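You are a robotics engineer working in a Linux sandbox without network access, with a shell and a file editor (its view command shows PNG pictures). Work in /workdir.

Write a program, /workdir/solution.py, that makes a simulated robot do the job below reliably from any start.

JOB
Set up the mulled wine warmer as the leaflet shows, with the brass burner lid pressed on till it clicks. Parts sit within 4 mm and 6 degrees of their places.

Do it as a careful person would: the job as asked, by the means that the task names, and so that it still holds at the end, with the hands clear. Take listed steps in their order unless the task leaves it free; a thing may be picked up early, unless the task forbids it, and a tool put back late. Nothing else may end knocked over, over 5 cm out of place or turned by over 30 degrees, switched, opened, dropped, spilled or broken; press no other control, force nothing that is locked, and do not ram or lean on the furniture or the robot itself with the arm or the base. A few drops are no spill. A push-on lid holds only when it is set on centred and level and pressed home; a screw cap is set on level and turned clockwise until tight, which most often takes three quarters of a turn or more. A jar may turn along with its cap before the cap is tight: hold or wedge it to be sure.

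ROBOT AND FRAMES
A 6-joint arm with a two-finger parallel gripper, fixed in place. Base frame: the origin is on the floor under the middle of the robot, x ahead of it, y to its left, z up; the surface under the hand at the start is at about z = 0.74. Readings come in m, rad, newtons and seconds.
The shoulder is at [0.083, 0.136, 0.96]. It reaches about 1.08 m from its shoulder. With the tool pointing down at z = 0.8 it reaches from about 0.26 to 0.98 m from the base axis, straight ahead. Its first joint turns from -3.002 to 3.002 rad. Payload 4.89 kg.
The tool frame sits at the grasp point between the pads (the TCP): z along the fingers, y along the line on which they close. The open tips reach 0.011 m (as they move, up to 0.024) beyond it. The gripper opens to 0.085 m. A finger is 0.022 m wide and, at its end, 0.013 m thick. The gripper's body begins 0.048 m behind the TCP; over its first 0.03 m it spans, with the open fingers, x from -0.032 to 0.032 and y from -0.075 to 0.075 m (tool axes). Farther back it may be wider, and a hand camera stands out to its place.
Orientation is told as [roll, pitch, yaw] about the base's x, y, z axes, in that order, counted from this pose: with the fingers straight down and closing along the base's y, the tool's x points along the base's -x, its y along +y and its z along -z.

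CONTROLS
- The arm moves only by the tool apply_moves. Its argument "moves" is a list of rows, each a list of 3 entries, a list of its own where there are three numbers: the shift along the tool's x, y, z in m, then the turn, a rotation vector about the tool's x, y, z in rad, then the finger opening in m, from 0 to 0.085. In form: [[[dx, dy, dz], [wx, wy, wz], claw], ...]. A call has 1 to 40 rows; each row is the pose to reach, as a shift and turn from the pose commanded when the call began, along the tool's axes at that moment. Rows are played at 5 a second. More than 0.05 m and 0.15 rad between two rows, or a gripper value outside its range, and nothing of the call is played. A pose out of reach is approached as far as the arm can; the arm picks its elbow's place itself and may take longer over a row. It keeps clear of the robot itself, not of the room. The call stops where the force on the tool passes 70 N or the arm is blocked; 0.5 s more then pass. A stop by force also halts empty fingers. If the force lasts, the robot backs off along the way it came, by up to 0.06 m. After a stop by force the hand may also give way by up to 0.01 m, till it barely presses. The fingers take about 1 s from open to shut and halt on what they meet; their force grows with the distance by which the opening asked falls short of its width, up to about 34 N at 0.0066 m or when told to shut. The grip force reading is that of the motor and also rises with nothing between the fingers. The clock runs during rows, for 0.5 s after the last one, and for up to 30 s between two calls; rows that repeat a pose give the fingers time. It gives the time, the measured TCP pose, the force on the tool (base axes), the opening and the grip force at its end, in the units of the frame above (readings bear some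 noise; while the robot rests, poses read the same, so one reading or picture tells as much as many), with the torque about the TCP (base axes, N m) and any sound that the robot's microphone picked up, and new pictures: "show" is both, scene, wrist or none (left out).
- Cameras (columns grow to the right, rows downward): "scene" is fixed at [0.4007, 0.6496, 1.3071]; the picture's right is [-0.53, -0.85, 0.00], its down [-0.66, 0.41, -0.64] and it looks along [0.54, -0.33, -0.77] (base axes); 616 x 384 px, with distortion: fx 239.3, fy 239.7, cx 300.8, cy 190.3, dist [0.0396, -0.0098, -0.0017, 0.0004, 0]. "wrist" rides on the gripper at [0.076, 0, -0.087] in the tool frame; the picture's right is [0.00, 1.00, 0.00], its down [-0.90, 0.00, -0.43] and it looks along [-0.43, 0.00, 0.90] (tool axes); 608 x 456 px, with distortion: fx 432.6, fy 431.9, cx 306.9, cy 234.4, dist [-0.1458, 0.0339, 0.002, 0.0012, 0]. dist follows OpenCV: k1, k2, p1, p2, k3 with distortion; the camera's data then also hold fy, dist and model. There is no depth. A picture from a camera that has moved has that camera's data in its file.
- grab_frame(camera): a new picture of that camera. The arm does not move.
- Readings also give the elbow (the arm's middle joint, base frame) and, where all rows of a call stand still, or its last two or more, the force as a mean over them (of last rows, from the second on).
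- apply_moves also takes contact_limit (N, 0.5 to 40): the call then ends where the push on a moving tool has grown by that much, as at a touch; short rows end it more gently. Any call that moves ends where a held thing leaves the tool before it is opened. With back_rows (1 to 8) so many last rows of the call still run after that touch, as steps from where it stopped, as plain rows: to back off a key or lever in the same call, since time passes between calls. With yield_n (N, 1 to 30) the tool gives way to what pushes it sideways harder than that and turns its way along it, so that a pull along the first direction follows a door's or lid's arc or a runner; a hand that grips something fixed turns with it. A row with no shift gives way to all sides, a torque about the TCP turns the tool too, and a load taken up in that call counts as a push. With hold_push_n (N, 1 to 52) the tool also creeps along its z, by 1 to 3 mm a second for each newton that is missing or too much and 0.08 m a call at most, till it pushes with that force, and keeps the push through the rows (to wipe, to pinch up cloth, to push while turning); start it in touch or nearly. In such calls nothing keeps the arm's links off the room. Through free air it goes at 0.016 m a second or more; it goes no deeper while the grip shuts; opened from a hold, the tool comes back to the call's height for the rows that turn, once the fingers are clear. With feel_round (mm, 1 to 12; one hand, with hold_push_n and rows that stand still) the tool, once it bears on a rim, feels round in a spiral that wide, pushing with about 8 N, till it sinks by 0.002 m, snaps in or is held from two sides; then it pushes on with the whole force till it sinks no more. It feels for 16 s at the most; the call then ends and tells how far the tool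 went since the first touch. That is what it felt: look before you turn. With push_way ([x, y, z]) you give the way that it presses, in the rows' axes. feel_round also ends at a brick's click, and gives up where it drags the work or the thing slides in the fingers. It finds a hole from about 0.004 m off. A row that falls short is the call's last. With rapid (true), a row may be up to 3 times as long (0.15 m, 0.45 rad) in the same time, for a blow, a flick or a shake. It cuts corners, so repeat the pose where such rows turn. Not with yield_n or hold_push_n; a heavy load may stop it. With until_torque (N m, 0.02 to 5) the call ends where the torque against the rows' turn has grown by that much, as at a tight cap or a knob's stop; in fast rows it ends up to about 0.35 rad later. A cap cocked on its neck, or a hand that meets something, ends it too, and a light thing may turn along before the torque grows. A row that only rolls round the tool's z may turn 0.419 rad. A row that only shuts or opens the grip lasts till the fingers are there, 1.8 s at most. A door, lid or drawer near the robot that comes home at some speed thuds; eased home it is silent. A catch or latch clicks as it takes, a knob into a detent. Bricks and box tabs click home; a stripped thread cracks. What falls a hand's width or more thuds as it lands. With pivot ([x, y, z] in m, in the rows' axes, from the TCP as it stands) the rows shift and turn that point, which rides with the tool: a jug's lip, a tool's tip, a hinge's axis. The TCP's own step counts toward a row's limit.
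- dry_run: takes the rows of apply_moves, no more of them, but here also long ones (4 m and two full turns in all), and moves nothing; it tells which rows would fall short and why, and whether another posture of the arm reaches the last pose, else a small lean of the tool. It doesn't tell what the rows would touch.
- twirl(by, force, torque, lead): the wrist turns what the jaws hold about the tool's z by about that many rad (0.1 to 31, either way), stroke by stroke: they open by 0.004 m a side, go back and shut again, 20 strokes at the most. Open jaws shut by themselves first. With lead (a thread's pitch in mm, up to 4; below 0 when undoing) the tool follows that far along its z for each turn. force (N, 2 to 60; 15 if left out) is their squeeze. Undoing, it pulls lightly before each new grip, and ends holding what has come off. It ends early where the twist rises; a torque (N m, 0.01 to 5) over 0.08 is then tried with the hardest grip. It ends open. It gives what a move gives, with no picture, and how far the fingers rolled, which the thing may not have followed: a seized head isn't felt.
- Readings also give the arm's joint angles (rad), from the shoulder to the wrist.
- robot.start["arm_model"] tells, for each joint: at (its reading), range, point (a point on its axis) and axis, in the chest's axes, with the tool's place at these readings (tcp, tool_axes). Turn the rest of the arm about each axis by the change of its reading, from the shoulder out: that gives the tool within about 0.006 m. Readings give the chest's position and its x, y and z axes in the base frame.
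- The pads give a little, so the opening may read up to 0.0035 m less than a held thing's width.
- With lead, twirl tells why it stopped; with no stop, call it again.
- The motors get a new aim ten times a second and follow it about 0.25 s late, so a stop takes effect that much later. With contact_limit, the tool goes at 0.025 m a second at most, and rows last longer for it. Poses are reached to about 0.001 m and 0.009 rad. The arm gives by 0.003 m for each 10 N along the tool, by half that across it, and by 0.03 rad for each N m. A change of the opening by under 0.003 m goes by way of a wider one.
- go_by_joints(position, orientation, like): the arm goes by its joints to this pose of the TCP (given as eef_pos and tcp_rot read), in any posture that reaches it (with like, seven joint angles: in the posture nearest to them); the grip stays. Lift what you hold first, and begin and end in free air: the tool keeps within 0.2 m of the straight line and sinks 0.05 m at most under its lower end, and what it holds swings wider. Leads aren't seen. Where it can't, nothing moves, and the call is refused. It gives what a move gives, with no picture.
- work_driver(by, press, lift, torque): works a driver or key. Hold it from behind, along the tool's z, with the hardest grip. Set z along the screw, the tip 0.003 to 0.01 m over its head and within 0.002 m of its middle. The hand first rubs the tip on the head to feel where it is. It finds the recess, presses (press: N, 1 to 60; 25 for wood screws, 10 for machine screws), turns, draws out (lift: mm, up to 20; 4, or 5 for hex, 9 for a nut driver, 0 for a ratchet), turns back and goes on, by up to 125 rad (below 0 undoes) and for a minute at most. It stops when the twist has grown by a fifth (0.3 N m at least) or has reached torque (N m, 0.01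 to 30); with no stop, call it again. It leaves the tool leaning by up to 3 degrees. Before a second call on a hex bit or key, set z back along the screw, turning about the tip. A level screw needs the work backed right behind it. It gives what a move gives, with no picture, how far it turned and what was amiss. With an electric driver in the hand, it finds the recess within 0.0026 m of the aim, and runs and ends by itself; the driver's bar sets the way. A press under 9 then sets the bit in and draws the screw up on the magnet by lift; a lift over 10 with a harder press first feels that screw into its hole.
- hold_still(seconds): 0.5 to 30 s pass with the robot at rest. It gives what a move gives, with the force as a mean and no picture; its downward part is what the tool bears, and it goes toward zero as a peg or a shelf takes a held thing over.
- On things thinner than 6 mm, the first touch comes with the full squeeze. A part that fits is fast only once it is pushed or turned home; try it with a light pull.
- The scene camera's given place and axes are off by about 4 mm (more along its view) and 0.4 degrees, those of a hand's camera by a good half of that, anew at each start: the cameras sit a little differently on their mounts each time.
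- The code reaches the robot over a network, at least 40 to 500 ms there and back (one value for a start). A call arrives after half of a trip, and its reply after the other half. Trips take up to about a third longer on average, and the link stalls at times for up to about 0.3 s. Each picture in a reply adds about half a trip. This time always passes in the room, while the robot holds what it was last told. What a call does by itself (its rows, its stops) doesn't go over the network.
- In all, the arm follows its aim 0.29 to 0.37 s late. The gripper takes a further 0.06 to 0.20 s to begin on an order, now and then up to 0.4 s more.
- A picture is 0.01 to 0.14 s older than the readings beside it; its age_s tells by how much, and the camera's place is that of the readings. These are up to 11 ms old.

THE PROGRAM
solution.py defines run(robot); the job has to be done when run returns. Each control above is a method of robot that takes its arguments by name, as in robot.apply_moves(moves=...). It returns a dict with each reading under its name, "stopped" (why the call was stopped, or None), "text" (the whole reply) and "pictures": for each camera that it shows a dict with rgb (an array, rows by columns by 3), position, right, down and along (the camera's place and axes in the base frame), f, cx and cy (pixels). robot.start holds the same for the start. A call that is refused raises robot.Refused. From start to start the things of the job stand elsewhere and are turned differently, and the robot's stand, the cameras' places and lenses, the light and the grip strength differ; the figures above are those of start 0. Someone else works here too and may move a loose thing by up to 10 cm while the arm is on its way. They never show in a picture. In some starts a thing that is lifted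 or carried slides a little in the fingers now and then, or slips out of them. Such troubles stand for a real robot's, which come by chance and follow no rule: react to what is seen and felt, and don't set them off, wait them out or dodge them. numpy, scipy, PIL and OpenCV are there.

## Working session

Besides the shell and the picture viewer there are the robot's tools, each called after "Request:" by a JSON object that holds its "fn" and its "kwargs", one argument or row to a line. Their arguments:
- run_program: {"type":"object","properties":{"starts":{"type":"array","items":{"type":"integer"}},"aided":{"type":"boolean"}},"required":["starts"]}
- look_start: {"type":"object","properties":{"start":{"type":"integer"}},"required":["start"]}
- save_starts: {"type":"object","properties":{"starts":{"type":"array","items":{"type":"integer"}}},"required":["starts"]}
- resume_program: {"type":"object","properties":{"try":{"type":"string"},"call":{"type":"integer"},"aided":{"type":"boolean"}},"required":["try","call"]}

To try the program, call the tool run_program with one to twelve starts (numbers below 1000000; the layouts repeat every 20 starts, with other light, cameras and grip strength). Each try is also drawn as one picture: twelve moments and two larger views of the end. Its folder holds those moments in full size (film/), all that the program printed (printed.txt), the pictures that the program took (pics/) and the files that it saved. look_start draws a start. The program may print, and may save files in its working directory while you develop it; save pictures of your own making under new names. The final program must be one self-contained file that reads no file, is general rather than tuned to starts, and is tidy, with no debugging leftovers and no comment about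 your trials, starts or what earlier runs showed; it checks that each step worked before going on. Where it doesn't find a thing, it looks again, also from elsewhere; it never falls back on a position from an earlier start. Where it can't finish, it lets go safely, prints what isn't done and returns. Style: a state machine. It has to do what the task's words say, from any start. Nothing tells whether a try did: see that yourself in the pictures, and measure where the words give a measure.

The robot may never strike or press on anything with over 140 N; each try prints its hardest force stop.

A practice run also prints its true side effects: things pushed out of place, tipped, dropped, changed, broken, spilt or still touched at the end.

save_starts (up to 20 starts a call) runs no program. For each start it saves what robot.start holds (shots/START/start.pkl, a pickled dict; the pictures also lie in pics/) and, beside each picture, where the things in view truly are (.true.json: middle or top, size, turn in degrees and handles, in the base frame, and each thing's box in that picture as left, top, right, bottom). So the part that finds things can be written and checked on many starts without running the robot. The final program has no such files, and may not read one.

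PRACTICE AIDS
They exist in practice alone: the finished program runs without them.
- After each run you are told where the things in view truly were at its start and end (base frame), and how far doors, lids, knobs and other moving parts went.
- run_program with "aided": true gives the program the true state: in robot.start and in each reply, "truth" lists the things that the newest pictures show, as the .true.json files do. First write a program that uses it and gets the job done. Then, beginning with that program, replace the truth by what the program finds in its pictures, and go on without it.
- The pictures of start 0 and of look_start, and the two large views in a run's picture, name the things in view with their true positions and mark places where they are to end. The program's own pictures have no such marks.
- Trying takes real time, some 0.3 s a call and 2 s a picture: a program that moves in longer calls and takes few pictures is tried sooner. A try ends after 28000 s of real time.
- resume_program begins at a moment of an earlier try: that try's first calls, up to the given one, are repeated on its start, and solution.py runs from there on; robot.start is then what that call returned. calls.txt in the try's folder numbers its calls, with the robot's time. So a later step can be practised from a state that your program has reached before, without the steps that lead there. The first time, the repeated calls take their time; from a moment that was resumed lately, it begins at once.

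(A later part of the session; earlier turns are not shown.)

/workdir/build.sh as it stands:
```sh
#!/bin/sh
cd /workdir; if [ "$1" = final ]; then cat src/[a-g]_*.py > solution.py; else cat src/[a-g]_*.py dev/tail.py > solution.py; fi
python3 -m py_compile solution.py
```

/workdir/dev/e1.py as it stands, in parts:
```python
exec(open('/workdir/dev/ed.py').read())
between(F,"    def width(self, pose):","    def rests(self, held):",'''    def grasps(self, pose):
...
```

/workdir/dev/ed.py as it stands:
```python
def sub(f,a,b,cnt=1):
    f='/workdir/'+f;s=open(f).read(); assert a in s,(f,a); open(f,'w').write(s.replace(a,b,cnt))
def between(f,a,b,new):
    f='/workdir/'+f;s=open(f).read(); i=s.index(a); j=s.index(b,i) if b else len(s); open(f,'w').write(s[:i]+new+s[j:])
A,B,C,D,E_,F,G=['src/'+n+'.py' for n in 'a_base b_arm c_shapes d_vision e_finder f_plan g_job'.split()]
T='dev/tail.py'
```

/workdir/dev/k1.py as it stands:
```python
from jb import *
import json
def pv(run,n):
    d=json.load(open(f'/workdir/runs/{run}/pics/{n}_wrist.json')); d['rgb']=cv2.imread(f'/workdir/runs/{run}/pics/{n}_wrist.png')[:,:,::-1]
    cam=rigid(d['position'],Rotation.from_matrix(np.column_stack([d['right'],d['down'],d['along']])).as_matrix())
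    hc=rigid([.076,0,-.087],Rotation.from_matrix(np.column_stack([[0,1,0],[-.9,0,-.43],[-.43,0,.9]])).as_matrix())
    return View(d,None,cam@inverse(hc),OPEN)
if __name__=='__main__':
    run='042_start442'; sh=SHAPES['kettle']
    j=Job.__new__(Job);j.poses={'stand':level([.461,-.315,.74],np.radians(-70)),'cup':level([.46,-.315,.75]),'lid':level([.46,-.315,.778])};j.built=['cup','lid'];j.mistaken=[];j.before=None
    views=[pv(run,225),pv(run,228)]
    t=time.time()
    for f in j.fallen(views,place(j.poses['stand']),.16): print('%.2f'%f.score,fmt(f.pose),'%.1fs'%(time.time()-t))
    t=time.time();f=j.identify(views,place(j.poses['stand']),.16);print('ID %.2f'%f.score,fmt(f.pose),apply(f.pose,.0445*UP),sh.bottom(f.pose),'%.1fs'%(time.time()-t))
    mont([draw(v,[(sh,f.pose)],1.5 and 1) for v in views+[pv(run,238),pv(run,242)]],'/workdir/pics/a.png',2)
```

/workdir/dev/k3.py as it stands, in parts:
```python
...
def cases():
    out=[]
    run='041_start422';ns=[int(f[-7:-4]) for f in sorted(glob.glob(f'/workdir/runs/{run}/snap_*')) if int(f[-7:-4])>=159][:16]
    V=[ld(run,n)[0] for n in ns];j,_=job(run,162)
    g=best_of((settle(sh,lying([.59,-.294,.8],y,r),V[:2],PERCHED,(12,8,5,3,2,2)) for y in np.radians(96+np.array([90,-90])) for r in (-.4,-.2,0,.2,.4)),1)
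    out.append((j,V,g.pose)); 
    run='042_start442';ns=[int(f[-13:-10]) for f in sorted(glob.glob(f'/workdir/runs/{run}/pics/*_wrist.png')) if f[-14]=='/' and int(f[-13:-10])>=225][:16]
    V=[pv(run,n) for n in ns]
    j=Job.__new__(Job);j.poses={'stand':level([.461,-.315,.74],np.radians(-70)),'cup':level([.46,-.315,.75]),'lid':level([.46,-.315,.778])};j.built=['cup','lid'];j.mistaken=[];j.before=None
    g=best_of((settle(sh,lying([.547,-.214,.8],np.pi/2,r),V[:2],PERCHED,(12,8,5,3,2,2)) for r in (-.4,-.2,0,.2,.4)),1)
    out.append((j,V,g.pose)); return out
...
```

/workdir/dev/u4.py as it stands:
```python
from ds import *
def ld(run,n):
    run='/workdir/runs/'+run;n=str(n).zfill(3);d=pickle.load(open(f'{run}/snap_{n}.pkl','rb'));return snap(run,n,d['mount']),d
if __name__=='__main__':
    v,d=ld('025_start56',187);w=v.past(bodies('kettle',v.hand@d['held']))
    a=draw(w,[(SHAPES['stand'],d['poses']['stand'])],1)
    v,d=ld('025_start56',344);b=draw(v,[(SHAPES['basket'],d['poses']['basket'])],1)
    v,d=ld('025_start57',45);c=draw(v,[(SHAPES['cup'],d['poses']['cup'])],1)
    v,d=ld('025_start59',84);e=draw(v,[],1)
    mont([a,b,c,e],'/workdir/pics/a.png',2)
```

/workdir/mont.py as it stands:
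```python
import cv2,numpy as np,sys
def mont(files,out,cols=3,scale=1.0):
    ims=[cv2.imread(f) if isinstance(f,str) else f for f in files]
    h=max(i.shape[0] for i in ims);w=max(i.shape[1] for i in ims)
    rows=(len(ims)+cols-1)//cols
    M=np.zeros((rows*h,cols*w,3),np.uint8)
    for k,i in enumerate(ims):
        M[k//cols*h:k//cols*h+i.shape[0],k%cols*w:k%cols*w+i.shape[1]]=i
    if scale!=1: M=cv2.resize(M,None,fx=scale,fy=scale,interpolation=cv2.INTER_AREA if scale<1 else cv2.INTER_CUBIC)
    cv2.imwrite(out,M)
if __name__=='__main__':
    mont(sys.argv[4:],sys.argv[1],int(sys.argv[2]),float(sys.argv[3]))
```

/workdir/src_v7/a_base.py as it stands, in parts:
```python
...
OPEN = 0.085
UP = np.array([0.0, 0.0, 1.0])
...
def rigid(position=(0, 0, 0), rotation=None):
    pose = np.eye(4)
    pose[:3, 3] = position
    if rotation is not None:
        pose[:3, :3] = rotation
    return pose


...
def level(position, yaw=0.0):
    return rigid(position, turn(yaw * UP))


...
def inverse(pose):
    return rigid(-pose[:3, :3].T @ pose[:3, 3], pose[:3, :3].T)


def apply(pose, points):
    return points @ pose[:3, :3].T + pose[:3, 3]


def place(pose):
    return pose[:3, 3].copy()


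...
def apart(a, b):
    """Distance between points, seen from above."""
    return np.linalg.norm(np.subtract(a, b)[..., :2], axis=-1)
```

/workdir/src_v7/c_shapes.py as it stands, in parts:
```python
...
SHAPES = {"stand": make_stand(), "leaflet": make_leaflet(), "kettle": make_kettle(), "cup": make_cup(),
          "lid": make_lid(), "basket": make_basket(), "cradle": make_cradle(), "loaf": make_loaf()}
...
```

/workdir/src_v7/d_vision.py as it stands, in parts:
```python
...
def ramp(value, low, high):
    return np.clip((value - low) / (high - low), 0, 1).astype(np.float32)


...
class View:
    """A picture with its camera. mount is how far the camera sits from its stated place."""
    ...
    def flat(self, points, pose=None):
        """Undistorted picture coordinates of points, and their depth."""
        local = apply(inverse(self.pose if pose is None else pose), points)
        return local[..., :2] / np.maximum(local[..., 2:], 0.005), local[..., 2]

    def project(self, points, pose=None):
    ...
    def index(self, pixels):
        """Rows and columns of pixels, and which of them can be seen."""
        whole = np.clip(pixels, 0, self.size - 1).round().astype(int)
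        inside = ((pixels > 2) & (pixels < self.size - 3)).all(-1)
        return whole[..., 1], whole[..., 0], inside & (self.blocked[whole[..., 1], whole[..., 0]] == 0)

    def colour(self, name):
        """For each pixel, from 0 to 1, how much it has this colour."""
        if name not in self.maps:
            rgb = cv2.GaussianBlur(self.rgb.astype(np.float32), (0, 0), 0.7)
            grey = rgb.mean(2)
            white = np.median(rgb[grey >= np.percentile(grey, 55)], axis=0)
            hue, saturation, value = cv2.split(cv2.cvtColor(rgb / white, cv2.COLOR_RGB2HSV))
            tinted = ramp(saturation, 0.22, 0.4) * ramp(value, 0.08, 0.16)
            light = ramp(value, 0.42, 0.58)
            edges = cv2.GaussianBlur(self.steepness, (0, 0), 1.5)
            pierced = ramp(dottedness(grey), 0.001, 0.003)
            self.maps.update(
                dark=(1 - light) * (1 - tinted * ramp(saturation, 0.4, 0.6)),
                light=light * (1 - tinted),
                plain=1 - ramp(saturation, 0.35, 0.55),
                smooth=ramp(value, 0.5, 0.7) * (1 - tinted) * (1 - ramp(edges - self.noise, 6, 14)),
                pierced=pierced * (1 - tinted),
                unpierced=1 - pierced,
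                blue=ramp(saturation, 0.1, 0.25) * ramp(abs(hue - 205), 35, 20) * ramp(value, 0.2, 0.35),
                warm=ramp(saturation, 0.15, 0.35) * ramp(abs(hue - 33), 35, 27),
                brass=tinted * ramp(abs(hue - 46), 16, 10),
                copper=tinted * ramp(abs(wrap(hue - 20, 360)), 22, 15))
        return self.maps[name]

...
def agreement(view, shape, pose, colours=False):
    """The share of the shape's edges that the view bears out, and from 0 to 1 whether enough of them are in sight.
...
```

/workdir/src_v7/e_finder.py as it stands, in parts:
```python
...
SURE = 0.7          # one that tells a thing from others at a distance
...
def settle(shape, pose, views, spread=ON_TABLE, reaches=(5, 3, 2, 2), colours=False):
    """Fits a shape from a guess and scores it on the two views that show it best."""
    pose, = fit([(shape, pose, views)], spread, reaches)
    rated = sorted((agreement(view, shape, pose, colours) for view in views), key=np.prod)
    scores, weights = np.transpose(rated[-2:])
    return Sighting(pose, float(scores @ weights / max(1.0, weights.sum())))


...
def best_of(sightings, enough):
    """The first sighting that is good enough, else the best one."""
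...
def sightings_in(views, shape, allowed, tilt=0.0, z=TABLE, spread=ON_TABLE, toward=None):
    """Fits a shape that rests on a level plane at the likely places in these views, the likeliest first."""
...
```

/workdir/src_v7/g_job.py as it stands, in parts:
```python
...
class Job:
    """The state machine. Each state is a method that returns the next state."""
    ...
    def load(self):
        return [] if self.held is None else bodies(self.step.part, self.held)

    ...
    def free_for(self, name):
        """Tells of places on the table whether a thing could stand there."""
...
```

```bash
cd /workdir/dev && cat jb.py | head -50; cat > n1.py <<'E'
from k1 import *
import glob
run='048_start471'; sh=SHAPES['lid']; P=level([.672,-.343,.74])
ims=[]
for f in sorted(glob.glob(f'/workdir/runs/{run}/pics/*_wrist.png'))[:40]:
    n=f.split('/')[-1][:3]; v=pv(run,n)
    px=v.project(place(P)+.01*UP); r,c,seen=v.index(px[None])
    if not seen[0] or v.flat(place(P))[1]<0.05: continue
    s=settle(sh,P,[v],colours=False); s2=settle(sh,P,[v],colours=True)
    rgb=cv2.GaussianBlur(v.rgb.astype(np.float32),(0,0),.7); grey=rgb.mean(2); white=np.median(rgb[grey>=np.percentile(grey,55)],axis=0)
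    hsv=cv2.cvtColor(rgb/white,cv2.COLOR_RGB2HSV)
    r,c,_=v.index(v.project(apply(s.pose,sh.paint[0][1])))
    print(n,'%.2f %.2f'%(s.score,s2.score),'brass %.2f'%v.colour('brass')[r,c].mean(),'white',white.round(),'rgb',np.median(rgb[r,c],0).round(),'hsv',np.median(hsv[r,c],0).round(2))
    x,y=px.astype(int); im=cv2.copyMakeBorder(v.rgb[:,:,::-1].copy(),50,50,50,50,0)[y:y+100,x:x+100]; ims.append(im)
mont(ims[:24],'/workdir/pics/a.png',8,1.6)
E
python3 n1.py
```

```text
from u4 import *
import re
def after(run,n): return min(k for k in (int(f[-7:-4]) for f in glob.glob(f'/workdir/runs/{run}/snap_*')) if k>n)
def job(run,n):
    v,d=ld(run,n);j=Job.__new__(Job);j.mount=d['mount'];j.poses=dict(d['poses']);j.built=list(d['built']);j.held=d['held'];j.failed=[];j.mistaken=[];j.before=None
    L=open(f'/workdir/runs/{run}/log.txt').read()
    b=[int(m) for m in re.findall(r'== begin \w+ call (\d+)',L) if int(m)<n]
    if b:
        j.before,d0=ld(run,after(run,b[-1]));_,d0=ld(run,after(run,b[0]));C=[b for k,p in d0['poses'].items() for b in bodies(k,p)];j.area=outline_of(C);j.space=outline_of([*C,[.55,0,0],box((0.0, 0.3), (-0.3, 0.3), [0.0])])
    class Ar: pass
    j.arm=Ar();j.arm.aim=j.arm.pose=v.hand;j.arm.opening=j.arm.claw=d['opening']
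    j.arm.can_play=lambda poses: True
    return j,v
def fmt(p): return f"{(place(p) * 1e3).round(1)} yaw {np.degrees(yaw_of(p)):.0f} tilt {np.degrees(tilt_of(p)):.0f}"
000 0.85 0.47 brass 0.33 white [247. 246. 246.] rgb [255. 255. 220.] hsv [62.86  0.14  1.04]
005 0.95 0.35 brass 0.22 white [229. 227. 226.] rgb [255. 245. 195.] hsv [52.63  0.22  1.11]
008 0.88 0.24 brass 0.16 white [221. 218. 214.] rgb [255. 232. 193.] hsv [39.23  0.22  1.15]
012 0.88 0.07 brass 0.05 white [238. 234. 228.] rgb [255. 251. 209.] hsv [60.27  0.14  1.07]
015 0.95 0.10 brass 0.06 white [232. 230. 226.] rgb [255. 254. 205.] hsv [61.29  0.18  1.1 ]
027 0.83 0.02 brass 0.02 white [246. 243. 233.] rgb [255. 255. 215.] hsv [67.21  0.12  1.05]
030 0.76 0.11 brass 0.08 white [254. 254. 248.] rgb [255. 255. 228.] hsv [60.28  0.08  1.  ]
034 0.93 0.17 brass 0.11 white [235. 232. 229.] rgb [255. 251. 206.] hsv [58.36  0.17  1.09]
049 0.94 0.63 brass 0.40 white [214. 212. 211.] rgb [255. 228. 183.] hsv [38.61  0.27  1.19]
052 0.92 0.12 brass 0.08 white [244. 242. 239.] rgb [255. 255. 207.] hsv [63.11  0.18  1.05]
056 0.91 0.05 brass 0.03 white [240. 238. 234.] rgb [255. 255. 211.] hsv [63.35  0.16  1.07]
064 0.95 0.12 brass 0.08 white [224. 223. 223.] rgb [255. 255. 214.] hsv [60.85  0.16  1.14]
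068 0.97 0.29 brass 0.18 white [232. 230. 231.] rgb [255. 252. 207.] hsv [58.04  0.18  1.1 ]
072 0.97 0.55 brass 0.34 white [204. 203. 202.] rgb [255. 230. 186.] hsv [38.89  0.26  1.25]
076 0.97 0.97 brass 0.82 white [236. 232. 231.] rgb [255. 221. 118.] hsv [46.56  0.53  1.08]
079 0.87 0.84 brass 0.58 white [245. 244. 246.] rgb [255. 239. 146.] hsv [52.61  0.43  1.04]
081 0.04 0.04 brass 0.69 white [218. 219. 219.] rgb [201. 148.  24.] hsv [42.37  0.89  0.92]
085 0.83 0.83 brass 0.67 white [230. 231. 232.] rgb [254. 216.  85.] hsv [46.03  0.67  1.11]
109 0.95 0.26 brass 0.17 white [220. 219. 219.] rgb [255. 254. 214.] hsv [60.82  0.16  1.16]
112 0.96 0.21 brass 0.13 white [221. 219. 218.] rgb [255. 247. 198.] hsv [52.8   0.21  1.15]
115 0.95 0.22 brass 0.14 white [218. 217. 216.] rgb [255. 243. 196.] hsv [49.53  0.22  1.17]
119 0.88 0.18 brass 0.12 white [243. 241. 240.] rgb [255. 254. 215.] hsv [63.02  0.15  1.06]
122 0.88 0.00 brass 0.00 white [255. 254. 254.] rgb [255. 255. 233.] hsv [60.08  0.08  1.  ]
125 0.89 0.00 brass 0.00 white [244. 242. 237.] rgb [255. 255. 215.] hsv [63.45  0.14  1.05]
129 0.84 0.03 brass 0.02 white [251. 249. 244.] rgb [255. 255. 218.] hsv [65.06  0.12  1.02]
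146 0.95 0.43 brass 0.27 white [228. 226. 226.] rgb [255. 244. 193.] hsv [51.48  0.23  1.12]
177 0.69 0.20 brass 0.18 white [247. 245. 243.] rgb [255. 255. 209.] hsv [62.63  0.18  1.04]
180 0.85 0.03 brass 0.02 white [244. 242. 240.] rgb [255. 255. 212.] hsv [63.4   0.16  1.05]
183 0.95 0.16 brass 0.10 white [224. 223. 222.] rgb [255. 251. 202.] hsv [57.11  0.2   1.14]
```

View /workdir/pics/a.png

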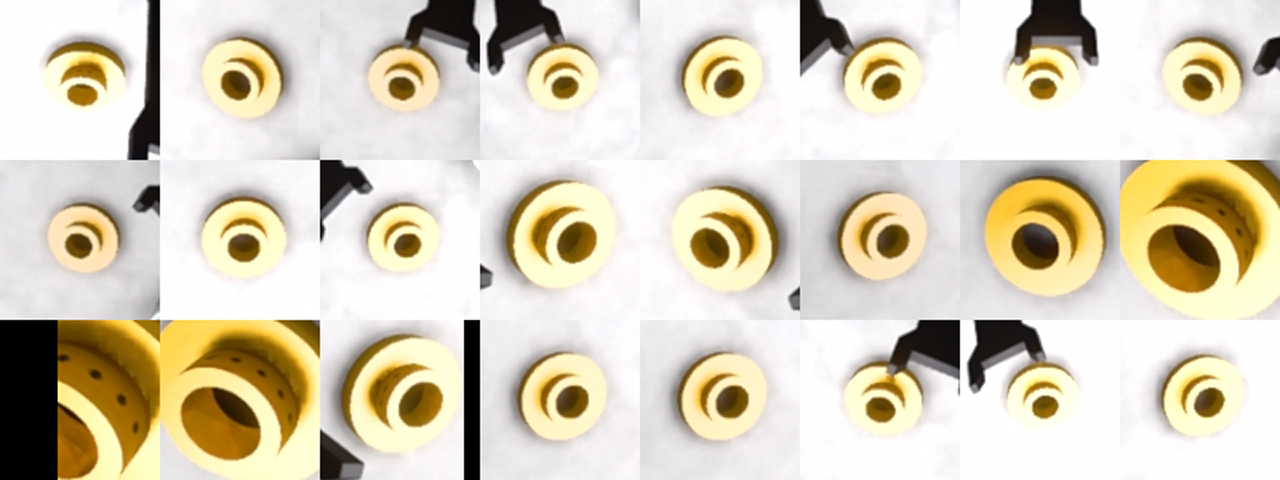

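```bash
cd /workdir/dev && cat > lay.py <<'E'
# layout -> name -> (x, y, yaw)
L={
0:dict(stand=(.527,.148,91),cup=(.633,-.074,0),kettle=(.571,.544,140),basket=(.543,0,0),cradle=(.69,-.226,-43),loaf=(.713,.119,0),lid=(.399,.03,0)),
1:dict(stand=(.675,.204,5),cup=(.5,-.049,0),kettle=(.632,.425,-146),basket=(.694,-.223,0),cradle=(.73,.01,-73),loaf=(.78,-.228,0),lid=(.615,-.189,0)),
2:dict(stand=(.461,-.315,-70),cup=(.532,-.521,0),kettle=(.714,-.185,172),basket=(.299,-.653,0),cradle=(.43,-.813,128),loaf=(.451,-.547,0),lid=(.349,-.422,0)),
3:dict(stand=(.78,-.106,23),cup=(.608,-.47,0),kettle=(.932,-.203,-137),basket=(.42,-.52,0),cradle=(.549,-.268,54),loaf=(.622,-.58,0),lid=(.772,-.337,0)),
4:dict(stand=(.532,-.439,-149),cup=(.356,-.4,0),kettle=(.718,-.223,87),basket=(.205,-.44,0),cradle=(.318,-.592,-146),loaf=(.533,-.816,0),lid=(.241,-.761,0)),
5:dict(stand=(.291,-.568,-65),cup=(.11,-.388,0),kettle=(.56,-.489,-139),basket=(.099,-.747,0),cradle=(.025,-.633,157),loaf=(-.123,-.765,0),lid=(.057,-.504,0)),
6:dict(stand=(.542,-.333,-39),cup=(.386,-.435,0),kettle=(.768,-.192,66),basket=(.315,-.497,0),cradle=(.315,-.627,37),loaf=(.568,-.533,0),lid=(.47,-.658,0)),
7:dict(stand=(.599,-.243,70),cup=(.405,-.305,0),kettle=(.845,-.135,112),basket=(.504,-.611,0),cradle=(.603,-.509,-168),loaf=(.483,-.708,0),lid=(.263,-.465,0)),
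8:dict(stand=(.51,-.363,142),cup=(.463,-.659,0),kettle=(.807,-.331,34),basket=(.523,-.727,0),cradle=(.6,-.545,-105),loaf=(.588,-.775,0),lid=(.347,-.563,0)),
9:dict(stand=(.552,-.411,126),cup=(.382,-.425,0),kettle=(.774,-.317,-141),basket=(.37,-.85,0),cradle=(.424,-.649,-118),loaf=(.354,-.572,0),lid=(.472,-.766,0)),
10:dict(stand=(.481,-.387,129),cup=(.349,-.563,0),kettle=(.739,-.286,-142),basket=(.489,-.581,0),cradle=(.253,-.521,46),loaf=(.619,-.522,0),lid=(.286,-.688,0)),
11:dict(stand=(.501,-.247,154),cup=(.709,-.247,0),kettle=(.778,-.076,-2),basket=(.406,-.375,0),cradle=(.44,-.617,-106),loaf=(.543,-.48,0),lid=(.672,-.343,0)),
12:dict(stand=(.596,.26,-87),cup=(.532,-.082,0),kettle=(.55,.494,9),basket=(.646,-.128,0),cradle=(.44,.084,-179),loaf=(.636,.064,0),lid=(.472,.193,0)),
13:dict(stand=(.546,-.286,139),cup=(.764,-.373,0),kettle=(1.011,-.196,-32),basket=(.437,-.658,0),cradle=(.647,-.485,-89),loaf=(.39,-.582,0),lid=(.359,-.402,0)),
14:dict(stand=(.47,-.342,133),cup=(.278,-.586,0),kettle=(.69,-.204,145),basket=(.432,-.703,0),cradle=(.449,-.566,-31),loaf=(.337,-.731,0),lid=(.556,-.804,0)),
15:dict(stand=(.474,.075,97),cup=(.77,-.22,0),kettle=(.621,.311,-12),basket=(.506,-.259,0),cradle=(.626,-.051,83),loaf=(.653,-.229,0),lid=(.457,-.119,0)),
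16:dict(stand=(.531,.23,-59),cup=(.469,.064,0),kettle=(.691,.563,101),basket=(.698,.074,0),cradle=(.696,.227,-80),loaf=(.445,-.048,0),lid=(.615,-.101,0)),
17:dict(stand=(.541,.097,-140),cup=(.735,.014,0),kettle=(.663,.419,-163),basket=(.607,-.166,0),cradle=(.72,-.332,-44),loaf=(.77,-.074,0),lid=(.482,-.077,0)),
18:dict(stand=(.346,-.419,151),cup=(.457,-.612,0),kettle=(.66,-.259,-67),basket=(.194,-.664,0),cradle=(.534,-.489,-129),loaf=(.287,-.795,0),lid=(.325,-.613,0)),
19:dict(stand=(.498,.246,-145),cup=(.703,.32,0),kettle=(.579,.481,-13),basket=(.621,.03,0),cradle=(.647,-.107,85),loaf=(.707,.171,0),lid=(.698,.088,0)),
}
E
ls ../runs | awk -F_ '{print $1}' | sort | uniq -c | tr '\n' ' '; ls ../runs/048_start47*/pics | grep wrist.png | head -12 | tr '\n' ' '; cat u4.py | head -30; ls ../runs/046_start449 | head -8; ls ../shots | wc -l
```

```text
      1 003       1 004       1 005       1 006       1 007      10 008      10 009       4 011       5 012       1 013       1 014       3 015       1 016       8 017      12 018       5 019       4 020       1 021       6 022       6 023       8 024       6 025      12 026       8 027       4 032       4 033       1 034       4 035       3 036      10 037      10 038      10 039       8 040       8 041      10 042       1 043       4 044       5 045       6 046      10 047      10 048 000_wrist.png 005_wrist.png 008_wrist.png 012_wrist.png 016_wrist.png 019_wrist.png 023_wrist.png 027_wrist.png 032_wrist.png 037_wrist.png 039_wrist.png 042_wrist.png from ds import *
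def ld(run,n):
    run='/workdir/runs/'+run;n=str(n).zfill(3);d=pickle.load(open(f'{run}/snap_{n}.pkl','rb'));return snap(run,n,d['mount']),d
if __name__=='__main__':
    v,d=ld('025_start56',187);w=v.past(bodies('kettle',v.hand@d['held']))
    a=draw(w,[(SHAPES['stand'],d['poses']['stand'])],1)
    v,d=ld('025_start56',344);b=draw(v,[(SHAPES['basket'],d['poses']['basket'])],1)
    v,d=ld('025_start57',45);c=draw(v,[(SHAPES['cup'],d['poses']['cup'])],1)
    v,d=ld('025_start59',84);e=draw(v,[],1)
    mont([a,b,c,e],'/workdir/pics/a.png',2)
calls.txt
film
film.png
log.txt
pics
printed.txt
snap_004.pkl
snap_007.pkl
40
```

```bash
cd /workdir/dev && cat > n2.py <<'E'
from k1 import *
import glob,sys,pickle
from lay import L
from multiprocessing import Pool
def pvg(run,n,gain=1.0):
    d=json.load(open(f'/workdir/runs/{run}/pics/{n}_wrist.json')); rgb=cv2.imread(f'/workdir/runs/{run}/pics/{n}_wrist.png')[:,:,::-1]
    d['rgb']=np.clip(rgb*gain,0,255).astype(np.uint8)
    cam=rigid(d['position'],Rotation.from_matrix(np.column_stack([d['right'],d['down'],d['along']])).as_matrix())
    hc=rigid([.076,0,-.087],Rotation.from_matrix(np.column_stack([[0,1,0],[-.9,0,-.43],[-.43,0,.9]])).as_matrix())
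    return View(d,None,cam@inverse(hc),OPEN)
def survey(run,gain=1.0):
    ns=[f.split('/')[-1][:3] for f in sorted(glob.glob(f'/workdir/runs/{run}/pics/*_wrist.png'))][1:6]
    return [pvg(run,n,gain) for n in ns]
def truth(run):
    return {k:level([x,y,.74],np.radians(a)) for k,(x,y,a) in L[int(run.split('start')[1])%20].items()}
RUNS=[r.split('/')[-1] for r in sorted(glob.glob('/workdir/runs/0*')) if r.split('/')[-1][:3] in ('026','037','038','039','040','041','042','045','046','047','048') and len(glob.glob(r+'/pics/*_wrist.png'))>12]
def one(a):
    run,gain=a
    V=survey(run,gain);out={}
    for k,P in truth(run).items():
        sh=SHAPES[k];best=(0,0)
        for v in V:
            if not v.index(v.project(place(P))[None])[2][0] or v.flat(place(P))[1]<.05: continue
            s=settle(sh,P,[v],reaches=(7,5,3,2,2));a,w=agreement(v,sh,s.pose,True)
            best=max(best,(a*w,s.score))
        out[k]=best
    white=np.mean([np.median(v.rgb.mean(2)[v.rgb.mean(2)>=np.percentile(v.rgb.mean(2),55)]) for v in V])
    return run,gain,white,out
if __name__=='__main__':
    for gain in map(float,sys.argv[1:]):
        R=Pool(2).map(one,[(r,gain) for r in RUNS])
        print('gain',gain,len(R),'white pct',np.percentile([r[2] for r in R],[0,10,50,90,100]).round())
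        for k in L[0]:
            o=sorted(R,key=lambda r:r[3][k][0])
            print(' ',k,'n<.7:',sum(r[3][k][0]<.7 for r in R),' '.join(f"{r[0][-3:]}:{r[3][k][0]:.2f}/{r[3][k][1]:.2f}(w{r[2]:.0f})" for r in o[:6]))
E
time python3 n2.py 1.0 1.2 0.7
```

```text
gain 1.0 99 white pct [125. 171. 201. 227. 251.]
  stand n<.7: 0 303:0.79/0.79(w232) 423:0.79/0.79(w140) 441:0.86/0.86(w208) 441:0.86/0.86(w208) 447:0.86/0.86(w206) 447:0.86/0.86(w206)
  cup n<.7: 11 475:0.51/0.51(w199) 424:0.54/0.54(w186) 426:0.59/0.59(w192) 405:0.59/0.59(w204) 300:0.62/0.62(w230) 420:0.64/0.64(w219)
  kettle n<.7: 7 445:0.59/0.59(w228) 445:0.59/0.59(w229) 469:0.66/0.66(w222) 371:0.66/0.66(w197) 402:0.67/0.67(w216) 412:0.69/0.69(w220)
  basket n<.7: 11 300:0.61/0.61(w230) 420:0.63/0.63(w219) 423:0.63/0.63(w140) 375:0.65/0.65(w230) 426:0.65/0.65(w192) 475:0.66/0.66(w199)
  cradle n<.7: 2 462:0.63/0.63(w210) 402:0.66/0.66(w216) 302:0.71/0.71(w179) 422:0.72/0.72(w205) 300:0.75/0.75(w230) 362:0.76/0.76(w198)
  loaf n<.7: 0 375:0.76/0.76(w230) 372:0.85/0.85(w208) 401:0.85/0.85(w222) 300:0.87/0.87(w230) 410:0.88/0.88(w205) 400:0.88/0.88(w226)
  lid n<.7: 1 471:0.35/0.95(w229) 303:0.75/0.98(w232) 374:0.91/0.91(w173) 409:0.94/0.94(w172) 410:0.94/0.94(w205) 367:0.95/0.95(w197)
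gain 1.2 99 white pct [150. 205. 238. 253. 255.]
  stand n<.7: 0 303:0.76/0.76(w252) 423:0.79/0.79(w167) 441:0.86/0.86(w247) 441:0.86/0.86(w247) 479:0.86/0.86(w239) 447:0.87/0.87(w240)
  cup n<.7: 17 473:0.13/0.65(w255) 475:0.54/0.54(w234) 300:0.56/0.56(w253) 424:0.56/0.56(w219) 471:0.57/0.60(w255) 405:0.57/0.57(w242)
  kettle n<.7: 10 445:0.51/0.58(w254) 445:0.52/0.56(w254) 469:0.60/0.60(w250) 402:0.63/0.63(w247) 371:0.65/0.65(w236) 303:0.68/0.73(w252)
  basket n<.7: 12 300:0.57/0.57(w253) 420:0.64/0.64(w251) 404:0.64/0.64(w225) 375:0.65/0.65(w253) 426:0.66/0.66(w229) 423:0.66/0.66(w167)
  cradle n<.7: 6 473:0.55/0.55(w255) 462:0.59/0.59(w247) 416:0.63/0.63(w253) 408:0.65/0.65(w244) 402:0.65/0.65(w247) 416:0.66/0.66(w253)
  loaf n<.7: 5 300:0.39/0.39(w253) 449:0.55/0.55(w255) 449:0.56/0.56(w255) 375:0.66/0.66(w253) 400:0.67/0.67(w253) 420:0.76/0.76(w251)
  lid n<.7: 3 471:0.15/0.37(w255) 411:0.38/0.97(w243) 403:0.43/0.95(w242) 303:0.76/0.99(w252) 443:0.81/0.97(w245) 374:0.91/0.91(w208)
gain 0.7 99 white pct [ 87. 119. 140. 158. 175.]
  stand n<.7: 0 303:0.79/0.79(w162) 423:0.79/0.79(w97) 441:0.86/0.86(w145) 441:0.86/0.86(w145) 447:0.86/0.86(w144) 447:0.86/0.86(w144)
  cup n<.7: 10 475:0.52/0.52(w139) 424:0.56/0.56(w130) 300:0.59/0.59(w161) 426:0.60/0.60(w134) 405:0.60/0.60(w142) 420:0.63/0.63(w153)
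  kettle n<.7: 7 445:0.59/0.59(w159) 445:0.59/0.59(w160) 469:0.66/0.66(w155) 371:0.66/0.66(w137) 402:0.67/0.67(w151) 412:0.69/0.69(w154)
  basket n<.7: 11 300:0.60/0.60(w161) 420:0.62/0.62(w153) 423:0.63/0.63(w97) 375:0.65/0.65(w160) 404:0.65/0.65(w131) 402:0.65/0.65(w151)
  cradle n<.7: 2 462:0.61/0.61(w146) 402:0.67/0.67(w151) 302:0.72/0.72(w125) 422:0.72/0.72(w143) 300:0.75/0.75(w161) 375:0.75/0.75(w160)
  loaf n<.7: 0 375:0.74/0.74(w160) 372:0.85/0.85(w145) 300:0.85/0.85(w161) 401:0.86/0.86(w155) 410:0.88/0.88(w143) 422:0.88/0.88(w143)
  lid n<.7: 1 471:0.35/0.95(w160) 303:0.77/0.99(w162) 374:0.91/0.91(w121) 409:0.94/0.94(w120) 410:0.94/0.94(w143) 367:0.95/0.95(w138)
real	7m16.125s
user	13m4.891s
sys	0m25.325s
```

```bash
cd /workdir && python3 - <<'E'
exec(open('/workdir/dev/ed.py').read())
sub(D,"""            light = ramp(value, 0.42, 0.58)
""","""            bleached = ramp(rgb.max(2), 245, 253) * ramp(saturation, 0.04, 0.1)
            light = ramp(value, 0.42, 0.58)
""")
sub(D,"""brass=tinted * ramp(abs(hue - 46), 16, 10),""","""brass=np.maximum(tinted * ramp(abs(hue - 46), 16, 10), bleached * ramp(abs(hue - 52), 26, 18)),""")
sub(D,"""blue=ramp(saturation, 0.1, 0.25) * ramp(abs(hue - 205), 35, 20) * ramp(value, 0.2, 0.35),""","""blue=np.maximum(ramp(saturation, 0.1, 0.25) * ramp(abs(hue - 205), 35, 20) * ramp(value, 0.2, 0.35),
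                                bleached * ramp(abs(hue - 195), 28, 20)),""")
sub(D,'''"""For each pixel, from 0 to 1, how much it has this colour."""''','''"""For each pixel, from 0 to 1, how much it has this colour; glare bleaches a colour and shifts its hue."""''')
E
./build.sh final; cd dev; head -5 ds.py; python3 n1.py | cut -c1-30 | tr '\n' ';'; cat > n3.py <<'E'
from n2 import *
def one(a):
    run,gain,k=a
    V=survey(run,gain);T=truth(run);j=Job.__new__(Job);j.poses={'stand':T['stand']}
    if k=='lid': j.poses.update(kettle=T['kettle'],cup=T['cup'])
    else: j.poses.update(kettle=T['kettle'])
    S=list(sightings_in(V,SHAPES[k],j.free_for(k)))
    ok=lambda s:apart(place(s.pose),place(T[k]))<.012
    f=best_of(S,SURE+.05)
    wrong=max([(s.score,tuple(place(s.pose)[:2].round(2))) for s in S if not ok(s)],default=(0,()))
    near=min(T,key=lambda n:apart(place(T[n])[:2],wrong[1])) if wrong[1] else ''
    return run[-3:],(f.score if f and ok(f) else -1),wrong[0],near if near and apart(place(T[near])[:2],wrong[1])<.04 else 'other'
if __name__=='__main__':
    runs=list({r.split('start')[1]:r for r in RUNS}.values())
    for k in sys.argv[1].split(','):
      for gain in map(float,sys.argv[2:]):
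        R=Pool(2).map(one,[(r,gain,k) for r in runs])
        print(k,gain,len(R),'low',' '.join(f'{r[0]}:{r[1]:.2f}' for r in sorted(R,key=lambda r:r[1])[:7]))
        print('    wrong',' '.join(f'{r[0]}:{r[2]:.2f}({r[3]})' for r in sorted(R,key=lambda r:-r[2])[:7]))
E
time python3 n3.py lid 1.0 1.25
```

```text
import sys,pickle,glob,time; sys.path.insert(0,'/workdir')
from mont import mont
for f in ('a_base','b_arm','c_shapes','d_vision','e_finder','f_plan','g_job'): exec(compile(open(f'/workdir/src/{f}.py').read(),f,'exec'))
def snap(run,n,mount=None):
    d=pickle.load(open(f'{run}/snap_{n}.pkl','rb'));pic=d['pic']
000 0.85 0.85 brass 0.97 white;005 0.95 0.95 brass 1.00 white;008 0.88 0.88 brass 1.00 white;012 0.88 0.88 brass 1.00 white;015 0.95 0.95 brass 1.00 white;027 0.83 0.83 brass 1.00 white;030 0.76 0.75 brass 0.59 white;034 0.93 0.93 brass 1.00 white;049 0.94 0.94 brass 1.00 white;052 0.92 0.92 brass 1.00 white;056 0.91 0.91 brass 1.00 white;064 0.95 0.95 brass 1.00 white;068 0.97 0.97 brass 1.00 white;072 0.97 0.97 brass 1.00 white;076 0.97 0.97 brass 1.00 white;079 0.87 0.87 brass 1.00 white;081 0.04 0.04 brass 1.00 white;085 0.83 0.83 brass 1.00 white;109 0.95 0.95 brass 1.00 white;112 0.96 0.96 brass 1.00 white;115 0.95 0.95 brass 1.00 white;119 0.88 0.88 brass 1.00 white;122 0.88 0.88 brass 0.74 white;125 0.89 0.89 brass 1.00 white;129 0.84 0.84 brass 1.00 white;146 0.95 0.95 brass 1.00 white;177 0.69 0.69 brass 1.00 white;180 0.85 0.85 brass 1.00 white;183 0.95 0.95 brass 1.00 white;lid 1.0 89 low 303:0.63 421:0.64 308:0.65 366:0.66 463:0.67 423:0.68 417:0.68
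    wrong 363:0.40(kettle) 461:0.40(other) 408:0.37(other) 402:0.37(other) 465:0.36(other) 362:0.35(other) 377:0.34(other)
lid 1.25 89 low 471:0.34 421:0.64 366:0.64 308:0.65 417:0.67 301:0.68 423:0.68
    wrong 400:0.45(other) 363:0.38(kettle) 404:0.38(other) 406:0.37(other) 419:0.37(other) 376:0.34(other) 377:0.33(other)
real	3m29.778s
user	6m7.355s
sys	0m18.002s
```

```bash
cd /workdir/dev && time python3 n3.py cup 1.0 1.2
```

```text
cup 1.0 89 low 405:0.53 475:0.54 421:0.54 300:0.54 426:0.57 365:0.59 465:0.59
    wrong 423:0.50(cup) 441:0.44(other) 301:0.43(other) 374:0.40(other) 364:0.40(other) 421:0.39(other) 361:0.38(other)
cup 1.2 89 low 405:0.52 421:0.53 449:0.53 475:0.54 300:0.55 426:0.56 303:0.57
    wrong 461:0.48(other) 423:0.48(cup) 441:0.47(other) 421:0.46(other) 301:0.42(other) 364:0.41(other) 374:0.40(other)
real	3m46.575s
user	6m21.843s
sys	0m18.756s
```

Request:
{"fn": "run_program", "kwargs": {
  "starts": [471],
  "aided": false
}}

```text
start 471: the program ran to its end; ended at 385 s after 231 calls; force stops 0; side effects: none; picture: runs/049_start471/film.png
truly, at the start (base frame, m): iron warmer stand middle [0.501, -0.247, 0.825], turned 154.0 degrees; fuel cup middle [0.709, -0.247, 0.757], turned 58.0 degrees; copper kettle middle [0.778, -0.076, 0.784], turned -2.0 degrees; spice basket middle [0.406, -0.375, 0.769], turned 105.0 degrees; sugar cradle middle [0.44, -0.617, 0.748], turned -106.0 degrees; sugar loaf middle [0.543, -0.48, 0.791], turned -33.0 degrees; brass burner lid middle [0.672, -0.343, 0.751], turned -91.0 degrees
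truly, at the end (base frame, m): iron warmer stand middle [0.501, -0.247, 0.825], turned 154.0 degrees; copper kettle middle [0.501, -0.247, 0.857], turned -26.0 degrees; spice basket middle [0.501, -0.248, 0.846], turned 134.0 degrees; sugar cradle middle [0.501, -0.247, 0.902], turned -26.0 degrees; sugar loaf middle [0.501, -0.248, 0.947], turned -28.0 degrees
The mulled wine warmer is set up.
```

```bash
cd /workdir && cp solution.py final_v8.py && rm -rf src_v8 && cp -r src src_v8; ls shots | tr '\n' ' '; ls -R shots/3
```

```text
0 1 10 105 11 12 125 13 14 145 15 16 165 17 18 185 19 2 205 225 245 25 3 4 42 44 45 46 49 5 50 53 54 58 6 65 7 8 85 9 shots/3:
pics
start.pkl

shots/3/pics:
000_scene.json
000_scene.png
000_scene.true.json
000_wrist.json
000_wrist.png
000_wrist.true.json
```

Request:
{"fn": "save_starts", "kwargs": {
  "starts": [1000,1001,1002,1003,1004,1005,1006,1007,1008,1009,1010,1011,1012,1013,1014,1015,1016,1017,1018,1019]
}}

```text
shots/1000: start.pkl, pics/000_scene.true.json, pics/000_wrist.true.json
shots/1001: start.pkl, pics/000_scene.true.json, pics/000_wrist.true.json
shots/1002: start.pkl, pics/000_scene.true.json, pics/000_wrist.true.json
shots/1003: start.pkl, pics/000_scene.true.json, pics/000_wrist.true.json
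shots/1004: start.pkl, pics/000_scene.true.json, pics/000_wrist.true.json
shots/1005: start.pkl, pics/000_scene.true.json, pics/000_wrist.true.json
shots/1006: start.pkl, pics/000_scene.true.json, pics/000_wrist.true.json
shots/1007: start.pkl, pics/000_scene.true.json, pics/000_wrist.true.json
shots/1008: start.pkl, pics/000_scene.true.json, pics/000_wrist.true.json
shots/1009: start.pkl, pics/000_scene.true.json, pics/000_wrist.true.json
shots/1010: start.pkl, pics/000_scene.true.json, pics/000_wrist.true.json
shots/1011: start.pkl, pics/000_scene.true.json, pics/000_wrist.true.json
shots/1012: start.pkl, pics/000_scene.true.json, pics/000_wrist.true.json
shots/1013: start.pkl, pics/000_scene.true.json, pics/000_wrist.true.json
shots/1014: start.pkl, pics/000_scene.true.json, pics/000_wrist.true.json
shots/1015: start.pkl, pics/000_scene.true.json, pics/000_wrist.true.json
shots/1016: start.pkl, pics/000_scene.true.json, pics/000_wrist.true.json
shots/1017: start.pkl, pics/000_scene.true.json, pics/000_wrist.true.json
shots/1018: start.pkl, pics/000_scene.true.json, pics/000_wrist.true.json
shots/1019: start.pkl, pics/000_scene.true.json, pics/000_wrist.true.json
```

Request:
{"fn": "save_starts", "kwargs": {
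  "starts": [1020,1021,1022,1023,1024,1025,1026,1027,1028,1029,1030,1031,1032,1033,1034,1035,1036,1037,1038,1039]
}}

```text
shots/1020: start.pkl, pics/000_scene.true.json, pics/000_wrist.true.json
shots/1021: start.pkl, pics/000_scene.true.json, pics/000_wrist.true.json
shots/1022: start.pkl, pics/000_scene.true.json, pics/000_wrist.true.json
shots/1023: start.pkl, pics/000_scene.true.json, pics/000_wrist.true.json
shots/1024: start.pkl, pics/000_scene.true.json, pics/000_wrist.true.json
shots/1025: start.pkl, pics/000_scene.true.json, pics/000_wrist.true.json
shots/1026: start.pkl, pics/000_scene.true.json, pics/000_wrist.true.json
shots/1027: start.pkl, pics/000_scene.true.json, pics/000_wrist.true.json
shots/1028: start.pkl, pics/000_scene.true.json, pics/000_wrist.true.json
shots/1029: start.pkl, pics/000_scene.true.json, pics/000_wrist.true.json
shots/1030: start.pkl, pics/000_scene.true.json, pics/000_wrist.true.json
shots/1031: start.pkl, pics/000_scene.true.json, pics/000_wrist.true.json
shots/1032: start.pkl, pics/000_scene.true.json, pics/000_wrist.true.json
shots/1033: start.pkl, pics/000_scene.true.json, pics/000_wrist.true.json
shots/1034: start.pkl, pics/000_scene.true.json, pics/000_wrist.true.json
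shots/1035: start.pkl, pics/000_scene.true.json, pics/000_wrist.true.json
shots/1036: start.pkl, pics/000_scene.true.json, pics/000_wrist.true.json
shots/1037: start.pkl, pics/000_scene.true.json, pics/000_wrist.true.json
shots/1038: start.pkl, pics/000_scene.true.json, pics/000_wrist.true.json
shots/1039: start.pkl, pics/000_scene.true.json, pics/000_wrist.true.json
```

Request:
{"fn": "save_starts", "kwargs": {
  "starts": [1040,1041,1042,1043,1044,1045,1046,1047,1048,1049,1050,1051,1052,1053,1054,1055,1056,1057,1058,1059]
}}

```text
shots/1040: start.pkl, pics/000_scene.true.json, pics/000_wrist.true.json
shots/1041: start.pkl, pics/000_scene.true.json, pics/000_wrist.true.json
shots/1042: start.pkl, pics/000_scene.true.json, pics/000_wrist.true.json
shots/1043: start.pkl, pics/000_scene.true.json, pics/000_wrist.true.json
shots/1044: start.pkl, pics/000_scene.true.json, pics/000_wrist.true.json
shots/1045: start.pkl, pics/000_scene.true.json, pics/000_wrist.true.json
shots/1046: start.pkl, pics/000_scene.true.json, pics/000_wrist.true.json
shots/1047: start.pkl, pics/000_scene.true.json, pics/000_wrist.true.json
shots/1048: start.pkl, pics/000_scene.true.json, pics/000_wrist.true.json
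shots/1049: start.pkl, pics/000_scene.true.json, pics/000_wrist.true.json
shots/1050: start.pkl, pics/000_scene.true.json, pics/000_wrist.true.json
shots/1051: start.pkl, pics/000_scene.true.json, pics/000_wrist.true.json
shots/1052: start.pkl, pics/000_scene.true.json, pics/000_wrist.true.json
shots/1053: start.pkl, pics/000_scene.true.json, pics/000_wrist.true.json
shots/1054: start.pkl, pics/000_scene.true.json, pics/000_wrist.true.json
shots/1055: start.pkl, pics/000_scene.true.json, pics/000_wrist.true.json
shots/1056: start.pkl, pics/000_scene.true.json, pics/000_wrist.true.json
shots/1057: start.pkl, pics/000_scene.true.json, pics/000_wrist.true.json
shots/1058: start.pkl, pics/000_scene.true.json, pics/000_wrist.true.json
shots/1059: start.pkl, pics/000_scene.true.json, pics/000_wrist.true.json
```

Request:
{"fn": "save_starts", "kwargs": {
  "starts": [1060,1061,1062,1063,1064,1065,1066,1067,1068,1069,1070,1071,1072,1073,1074,1075,1076,1077,1078,1079]
}}

```text
shots/1060: start.pkl, pics/000_scene.true.json, pics/000_wrist.true.json
shots/1061: start.pkl, pics/000_scene.true.json, pics/000_wrist.true.json
shots/1062: start.pkl, pics/000_scene.true.json, pics/000_wrist.true.json
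shots/1063: start.pkl, pics/000_scene.true.json, pics/000_wrist.true.json
shots/1064: start.pkl, pics/000_scene.true.json, pics/000_wrist.true.json
shots/1065: start.pkl, pics/000_scene.true.json, pics/000_wrist.true.json
shots/1066: start.pkl, pics/000_scene.true.json, pics/000_wrist.true.json
shots/1067: start.pkl, pics/000_scene.true.json, pics/000_wrist.true.json
shots/1068: start.pkl, pics/000_scene.true.json, pics/000_wrist.true.json
shots/1069: start.pkl, pics/000_scene.true.json, pics/000_wrist.true.json
shots/1070: start.pkl, pics/000_scene.true.json, pics/000_wrist.true.json
shots/1071: start.pkl, pics/000_scene.true.json, pics/000_wrist.true.json
shots/1072: start.pkl, pics/000_scene.true.json, pics/000_wrist.true.json
shots/1073: start.pkl, pics/000_scene.true.json, pics/000_wrist.true.json
shots/1074: start.pkl, pics/000_scene.true.json, pics/000_wrist.true.json
shots/1075: start.pkl, pics/000_scene.true.json, pics/000_wrist.true.json
shots/1076: start.pkl, pics/000_scene.true.json, pics/000_wrist.true.json
shots/1077: start.pkl, pics/000_scene.true.json, pics/000_wrist.true.json
shots/1078: start.pkl, pics/000_scene.true.json, pics/000_wrist.true.json
shots/1079: start.pkl, pics/000_scene.true.json, pics/000_wrist.true.json
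```

Request:
{"fn": "save_starts", "kwargs": {
  "starts": [1080,1081,1082,1083,1084,1085,1086,1087,1088,1089,1090,1091,1092,1093,1094,1095,1096,1097,1098,1099]
}}

```text
shots/1080: start.pkl, pics/000_scene.true.json, pics/000_wrist.true.json
shots/1081: start.pkl, pics/000_scene.true.json, pics/000_wrist.true.json
shots/1082: start.pkl, pics/000_scene.true.json, pics/000_wrist.true.json
shots/1083: start.pkl, pics/000_scene.true.json, pics/000_wrist.true.json
shots/1084: start.pkl, pics/000_scene.true.json, pics/000_wrist.true.json
shots/1085: start.pkl, pics/000_scene.true.json, pics/000_wrist.true.json
shots/1086: start.pkl, pics/000_scene.true.json, pics/000_wrist.true.json
shots/1087: start.pkl, pics/000_scene.true.json, pics/000_wrist.true.json
shots/1088: start.pkl, pics/000_scene.true.json, pics/000_wrist.true.json
shots/1089: start.pkl, pics/000_scene.true.json, pics/000_wrist.true.json
shots/1090: start.pkl, pics/000_scene.true.json, pics/000_wrist.true.json
shots/1091: start.pkl, pics/000_scene.true.json, pics/000_wrist.true.json
shots/1092: start.pkl, pics/000_scene.true.json, pics/000_wrist.true.json
shots/1093: start.pkl, pics/000_scene.true.json, pics/000_wrist.true.json
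shots/1094: start.pkl, pics/000_scene.true.json, pics/000_wrist.true.json
shots/1095: start.pkl, pics/000_scene.true.json, pics/000_wrist.true.json
shots/1096: start.pkl, pics/000_scene.true.json, pics/000_wrist.true.json
shots/1097: start.pkl, pics/000_scene.true.json, pics/000_wrist.true.json
shots/1098: start.pkl, pics/000_scene.true.json, pics/000_wrist.true.json
shots/1099: start.pkl, pics/000_scene.true.json, pics/000_wrist.true.json
```

Request:
{"fn": "save_starts", "kwargs": {
  "starts": [1100,1101,1102,1103,1104,1105,1106,1107,1108,1109,1110,1111,1112,1113,1114,1115,1116,1117,1118,1119]
}}

```text
shots/1100: start.pkl, pics/000_scene.true.json, pics/000_wrist.true.json
shots/1101: start.pkl, pics/000_scene.true.json, pics/000_wrist.true.json
shots/1102: start.pkl, pics/000_scene.true.json, pics/000_wrist.true.json
shots/1103: start.pkl, pics/000_scene.true.json, pics/000_wrist.true.json
shots/1104: start.pkl, pics/000_scene.true.json, pics/000_wrist.true.json
shots/1105: start.pkl, pics/000_scene.true.json, pics/000_wrist.true.json
shots/1106: start.pkl, pics/000_scene.true.json, pics/000_wrist.true.json
shots/1107: start.pkl, pics/000_scene.true.json, pics/000_wrist.true.json
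shots/1108: start.pkl, pics/000_scene.true.json, pics/000_wrist.true.json
shots/1109: start.pkl, pics/000_scene.true.json, pics/000_wrist.true.json
shots/1110: start.pkl, pics/000_scene.true.json, pics/000_wrist.true.json
shots/1111: start.pkl, pics/000_scene.true.json, pics/000_wrist.true.json
shots/1112: start.pkl, pics/000_scene.true.json, pics/000_wrist.true.json
shots/1113: start.pkl, pics/000_scene.true.json, pics/000_wrist.true.json
shots/1114: start.pkl, pics/000_scene.true.json, pics/000_wrist.true.json
shots/1115: start.pkl, pics/000_scene.true.json, pics/000_wrist.true.json
shots/1116: start.pkl, pics/000_scene.true.json, pics/000_wrist.true.json
shots/1117: start.pkl, pics/000_scene.true.json, pics/000_wrist.true.json
shots/1118: start.pkl, pics/000_scene.true.json, pics/000_wrist.true.json
shots/1119: start.pkl, pics/000_scene.true.json, pics/000_wrist.true.json
```

Request:
{"fn": "save_starts", "kwargs": {
  "starts": [1120,1121,1122,1123,1124,1125,1126,1127,1128,1129,1130,1131,1132,1133,1134,1135,1136,1137,1138,1139]
}}

```text
shots/1120: start.pkl, pics/000_scene.true.json, pics/000_wrist.true.json
shots/1121: start.pkl, pics/000_scene.true.json, pics/000_wrist.true.json
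shots/1122: start.pkl, pics/000_scene.true.json, pics/000_wrist.true.json
shots/1123: start.pkl, pics/000_scene.true.json, pics/000_wrist.true.json
shots/1124: start.pkl, pics/000_scene.true.json, pics/000_wrist.true.json
shots/1125: start.pkl, pics/000_scene.true.json, pics/000_wrist.true.json
shots/1126: start.pkl, pics/000_scene.true.json, pics/000_wrist.true.json
shots/1127: start.pkl, pics/000_scene.true.json, pics/000_wrist.true.json
shots/1128: start.pkl, pics/000_scene.true.json, pics/000_wrist.true.json
shots/1129: start.pkl, pics/000_scene.true.json, pics/000_wrist.true.json
shots/1130: start.pkl, pics/000_scene.true.json, pics/000_wrist.true.json
shots/1131: start.pkl, pics/000_scene.true.json, pics/000_wrist.true.json
shots/1132: start.pkl, pics/000_scene.true.json, pics/000_wrist.true.json
shots/1133: start.pkl, pics/000_scene.true.json, pics/000_wrist.true.json
shots/1134: start.pkl, pics/000_scene.true.json, pics/000_wrist.true.json
shots/1135: start.pkl, pics/000_scene.true.json, pics/000_wrist.true.json
shots/1136: start.pkl, pics/000_scene.true.json, pics/000_wrist.true.json
shots/1137: start.pkl, pics/000_scene.true.json, pics/000_wrist.true.json
shots/1138: start.pkl, pics/000_scene.true.json, pics/000_wrist.true.json
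shots/1139: start.pkl, pics/000_scene.true.json, pics/000_wrist.true.json
```

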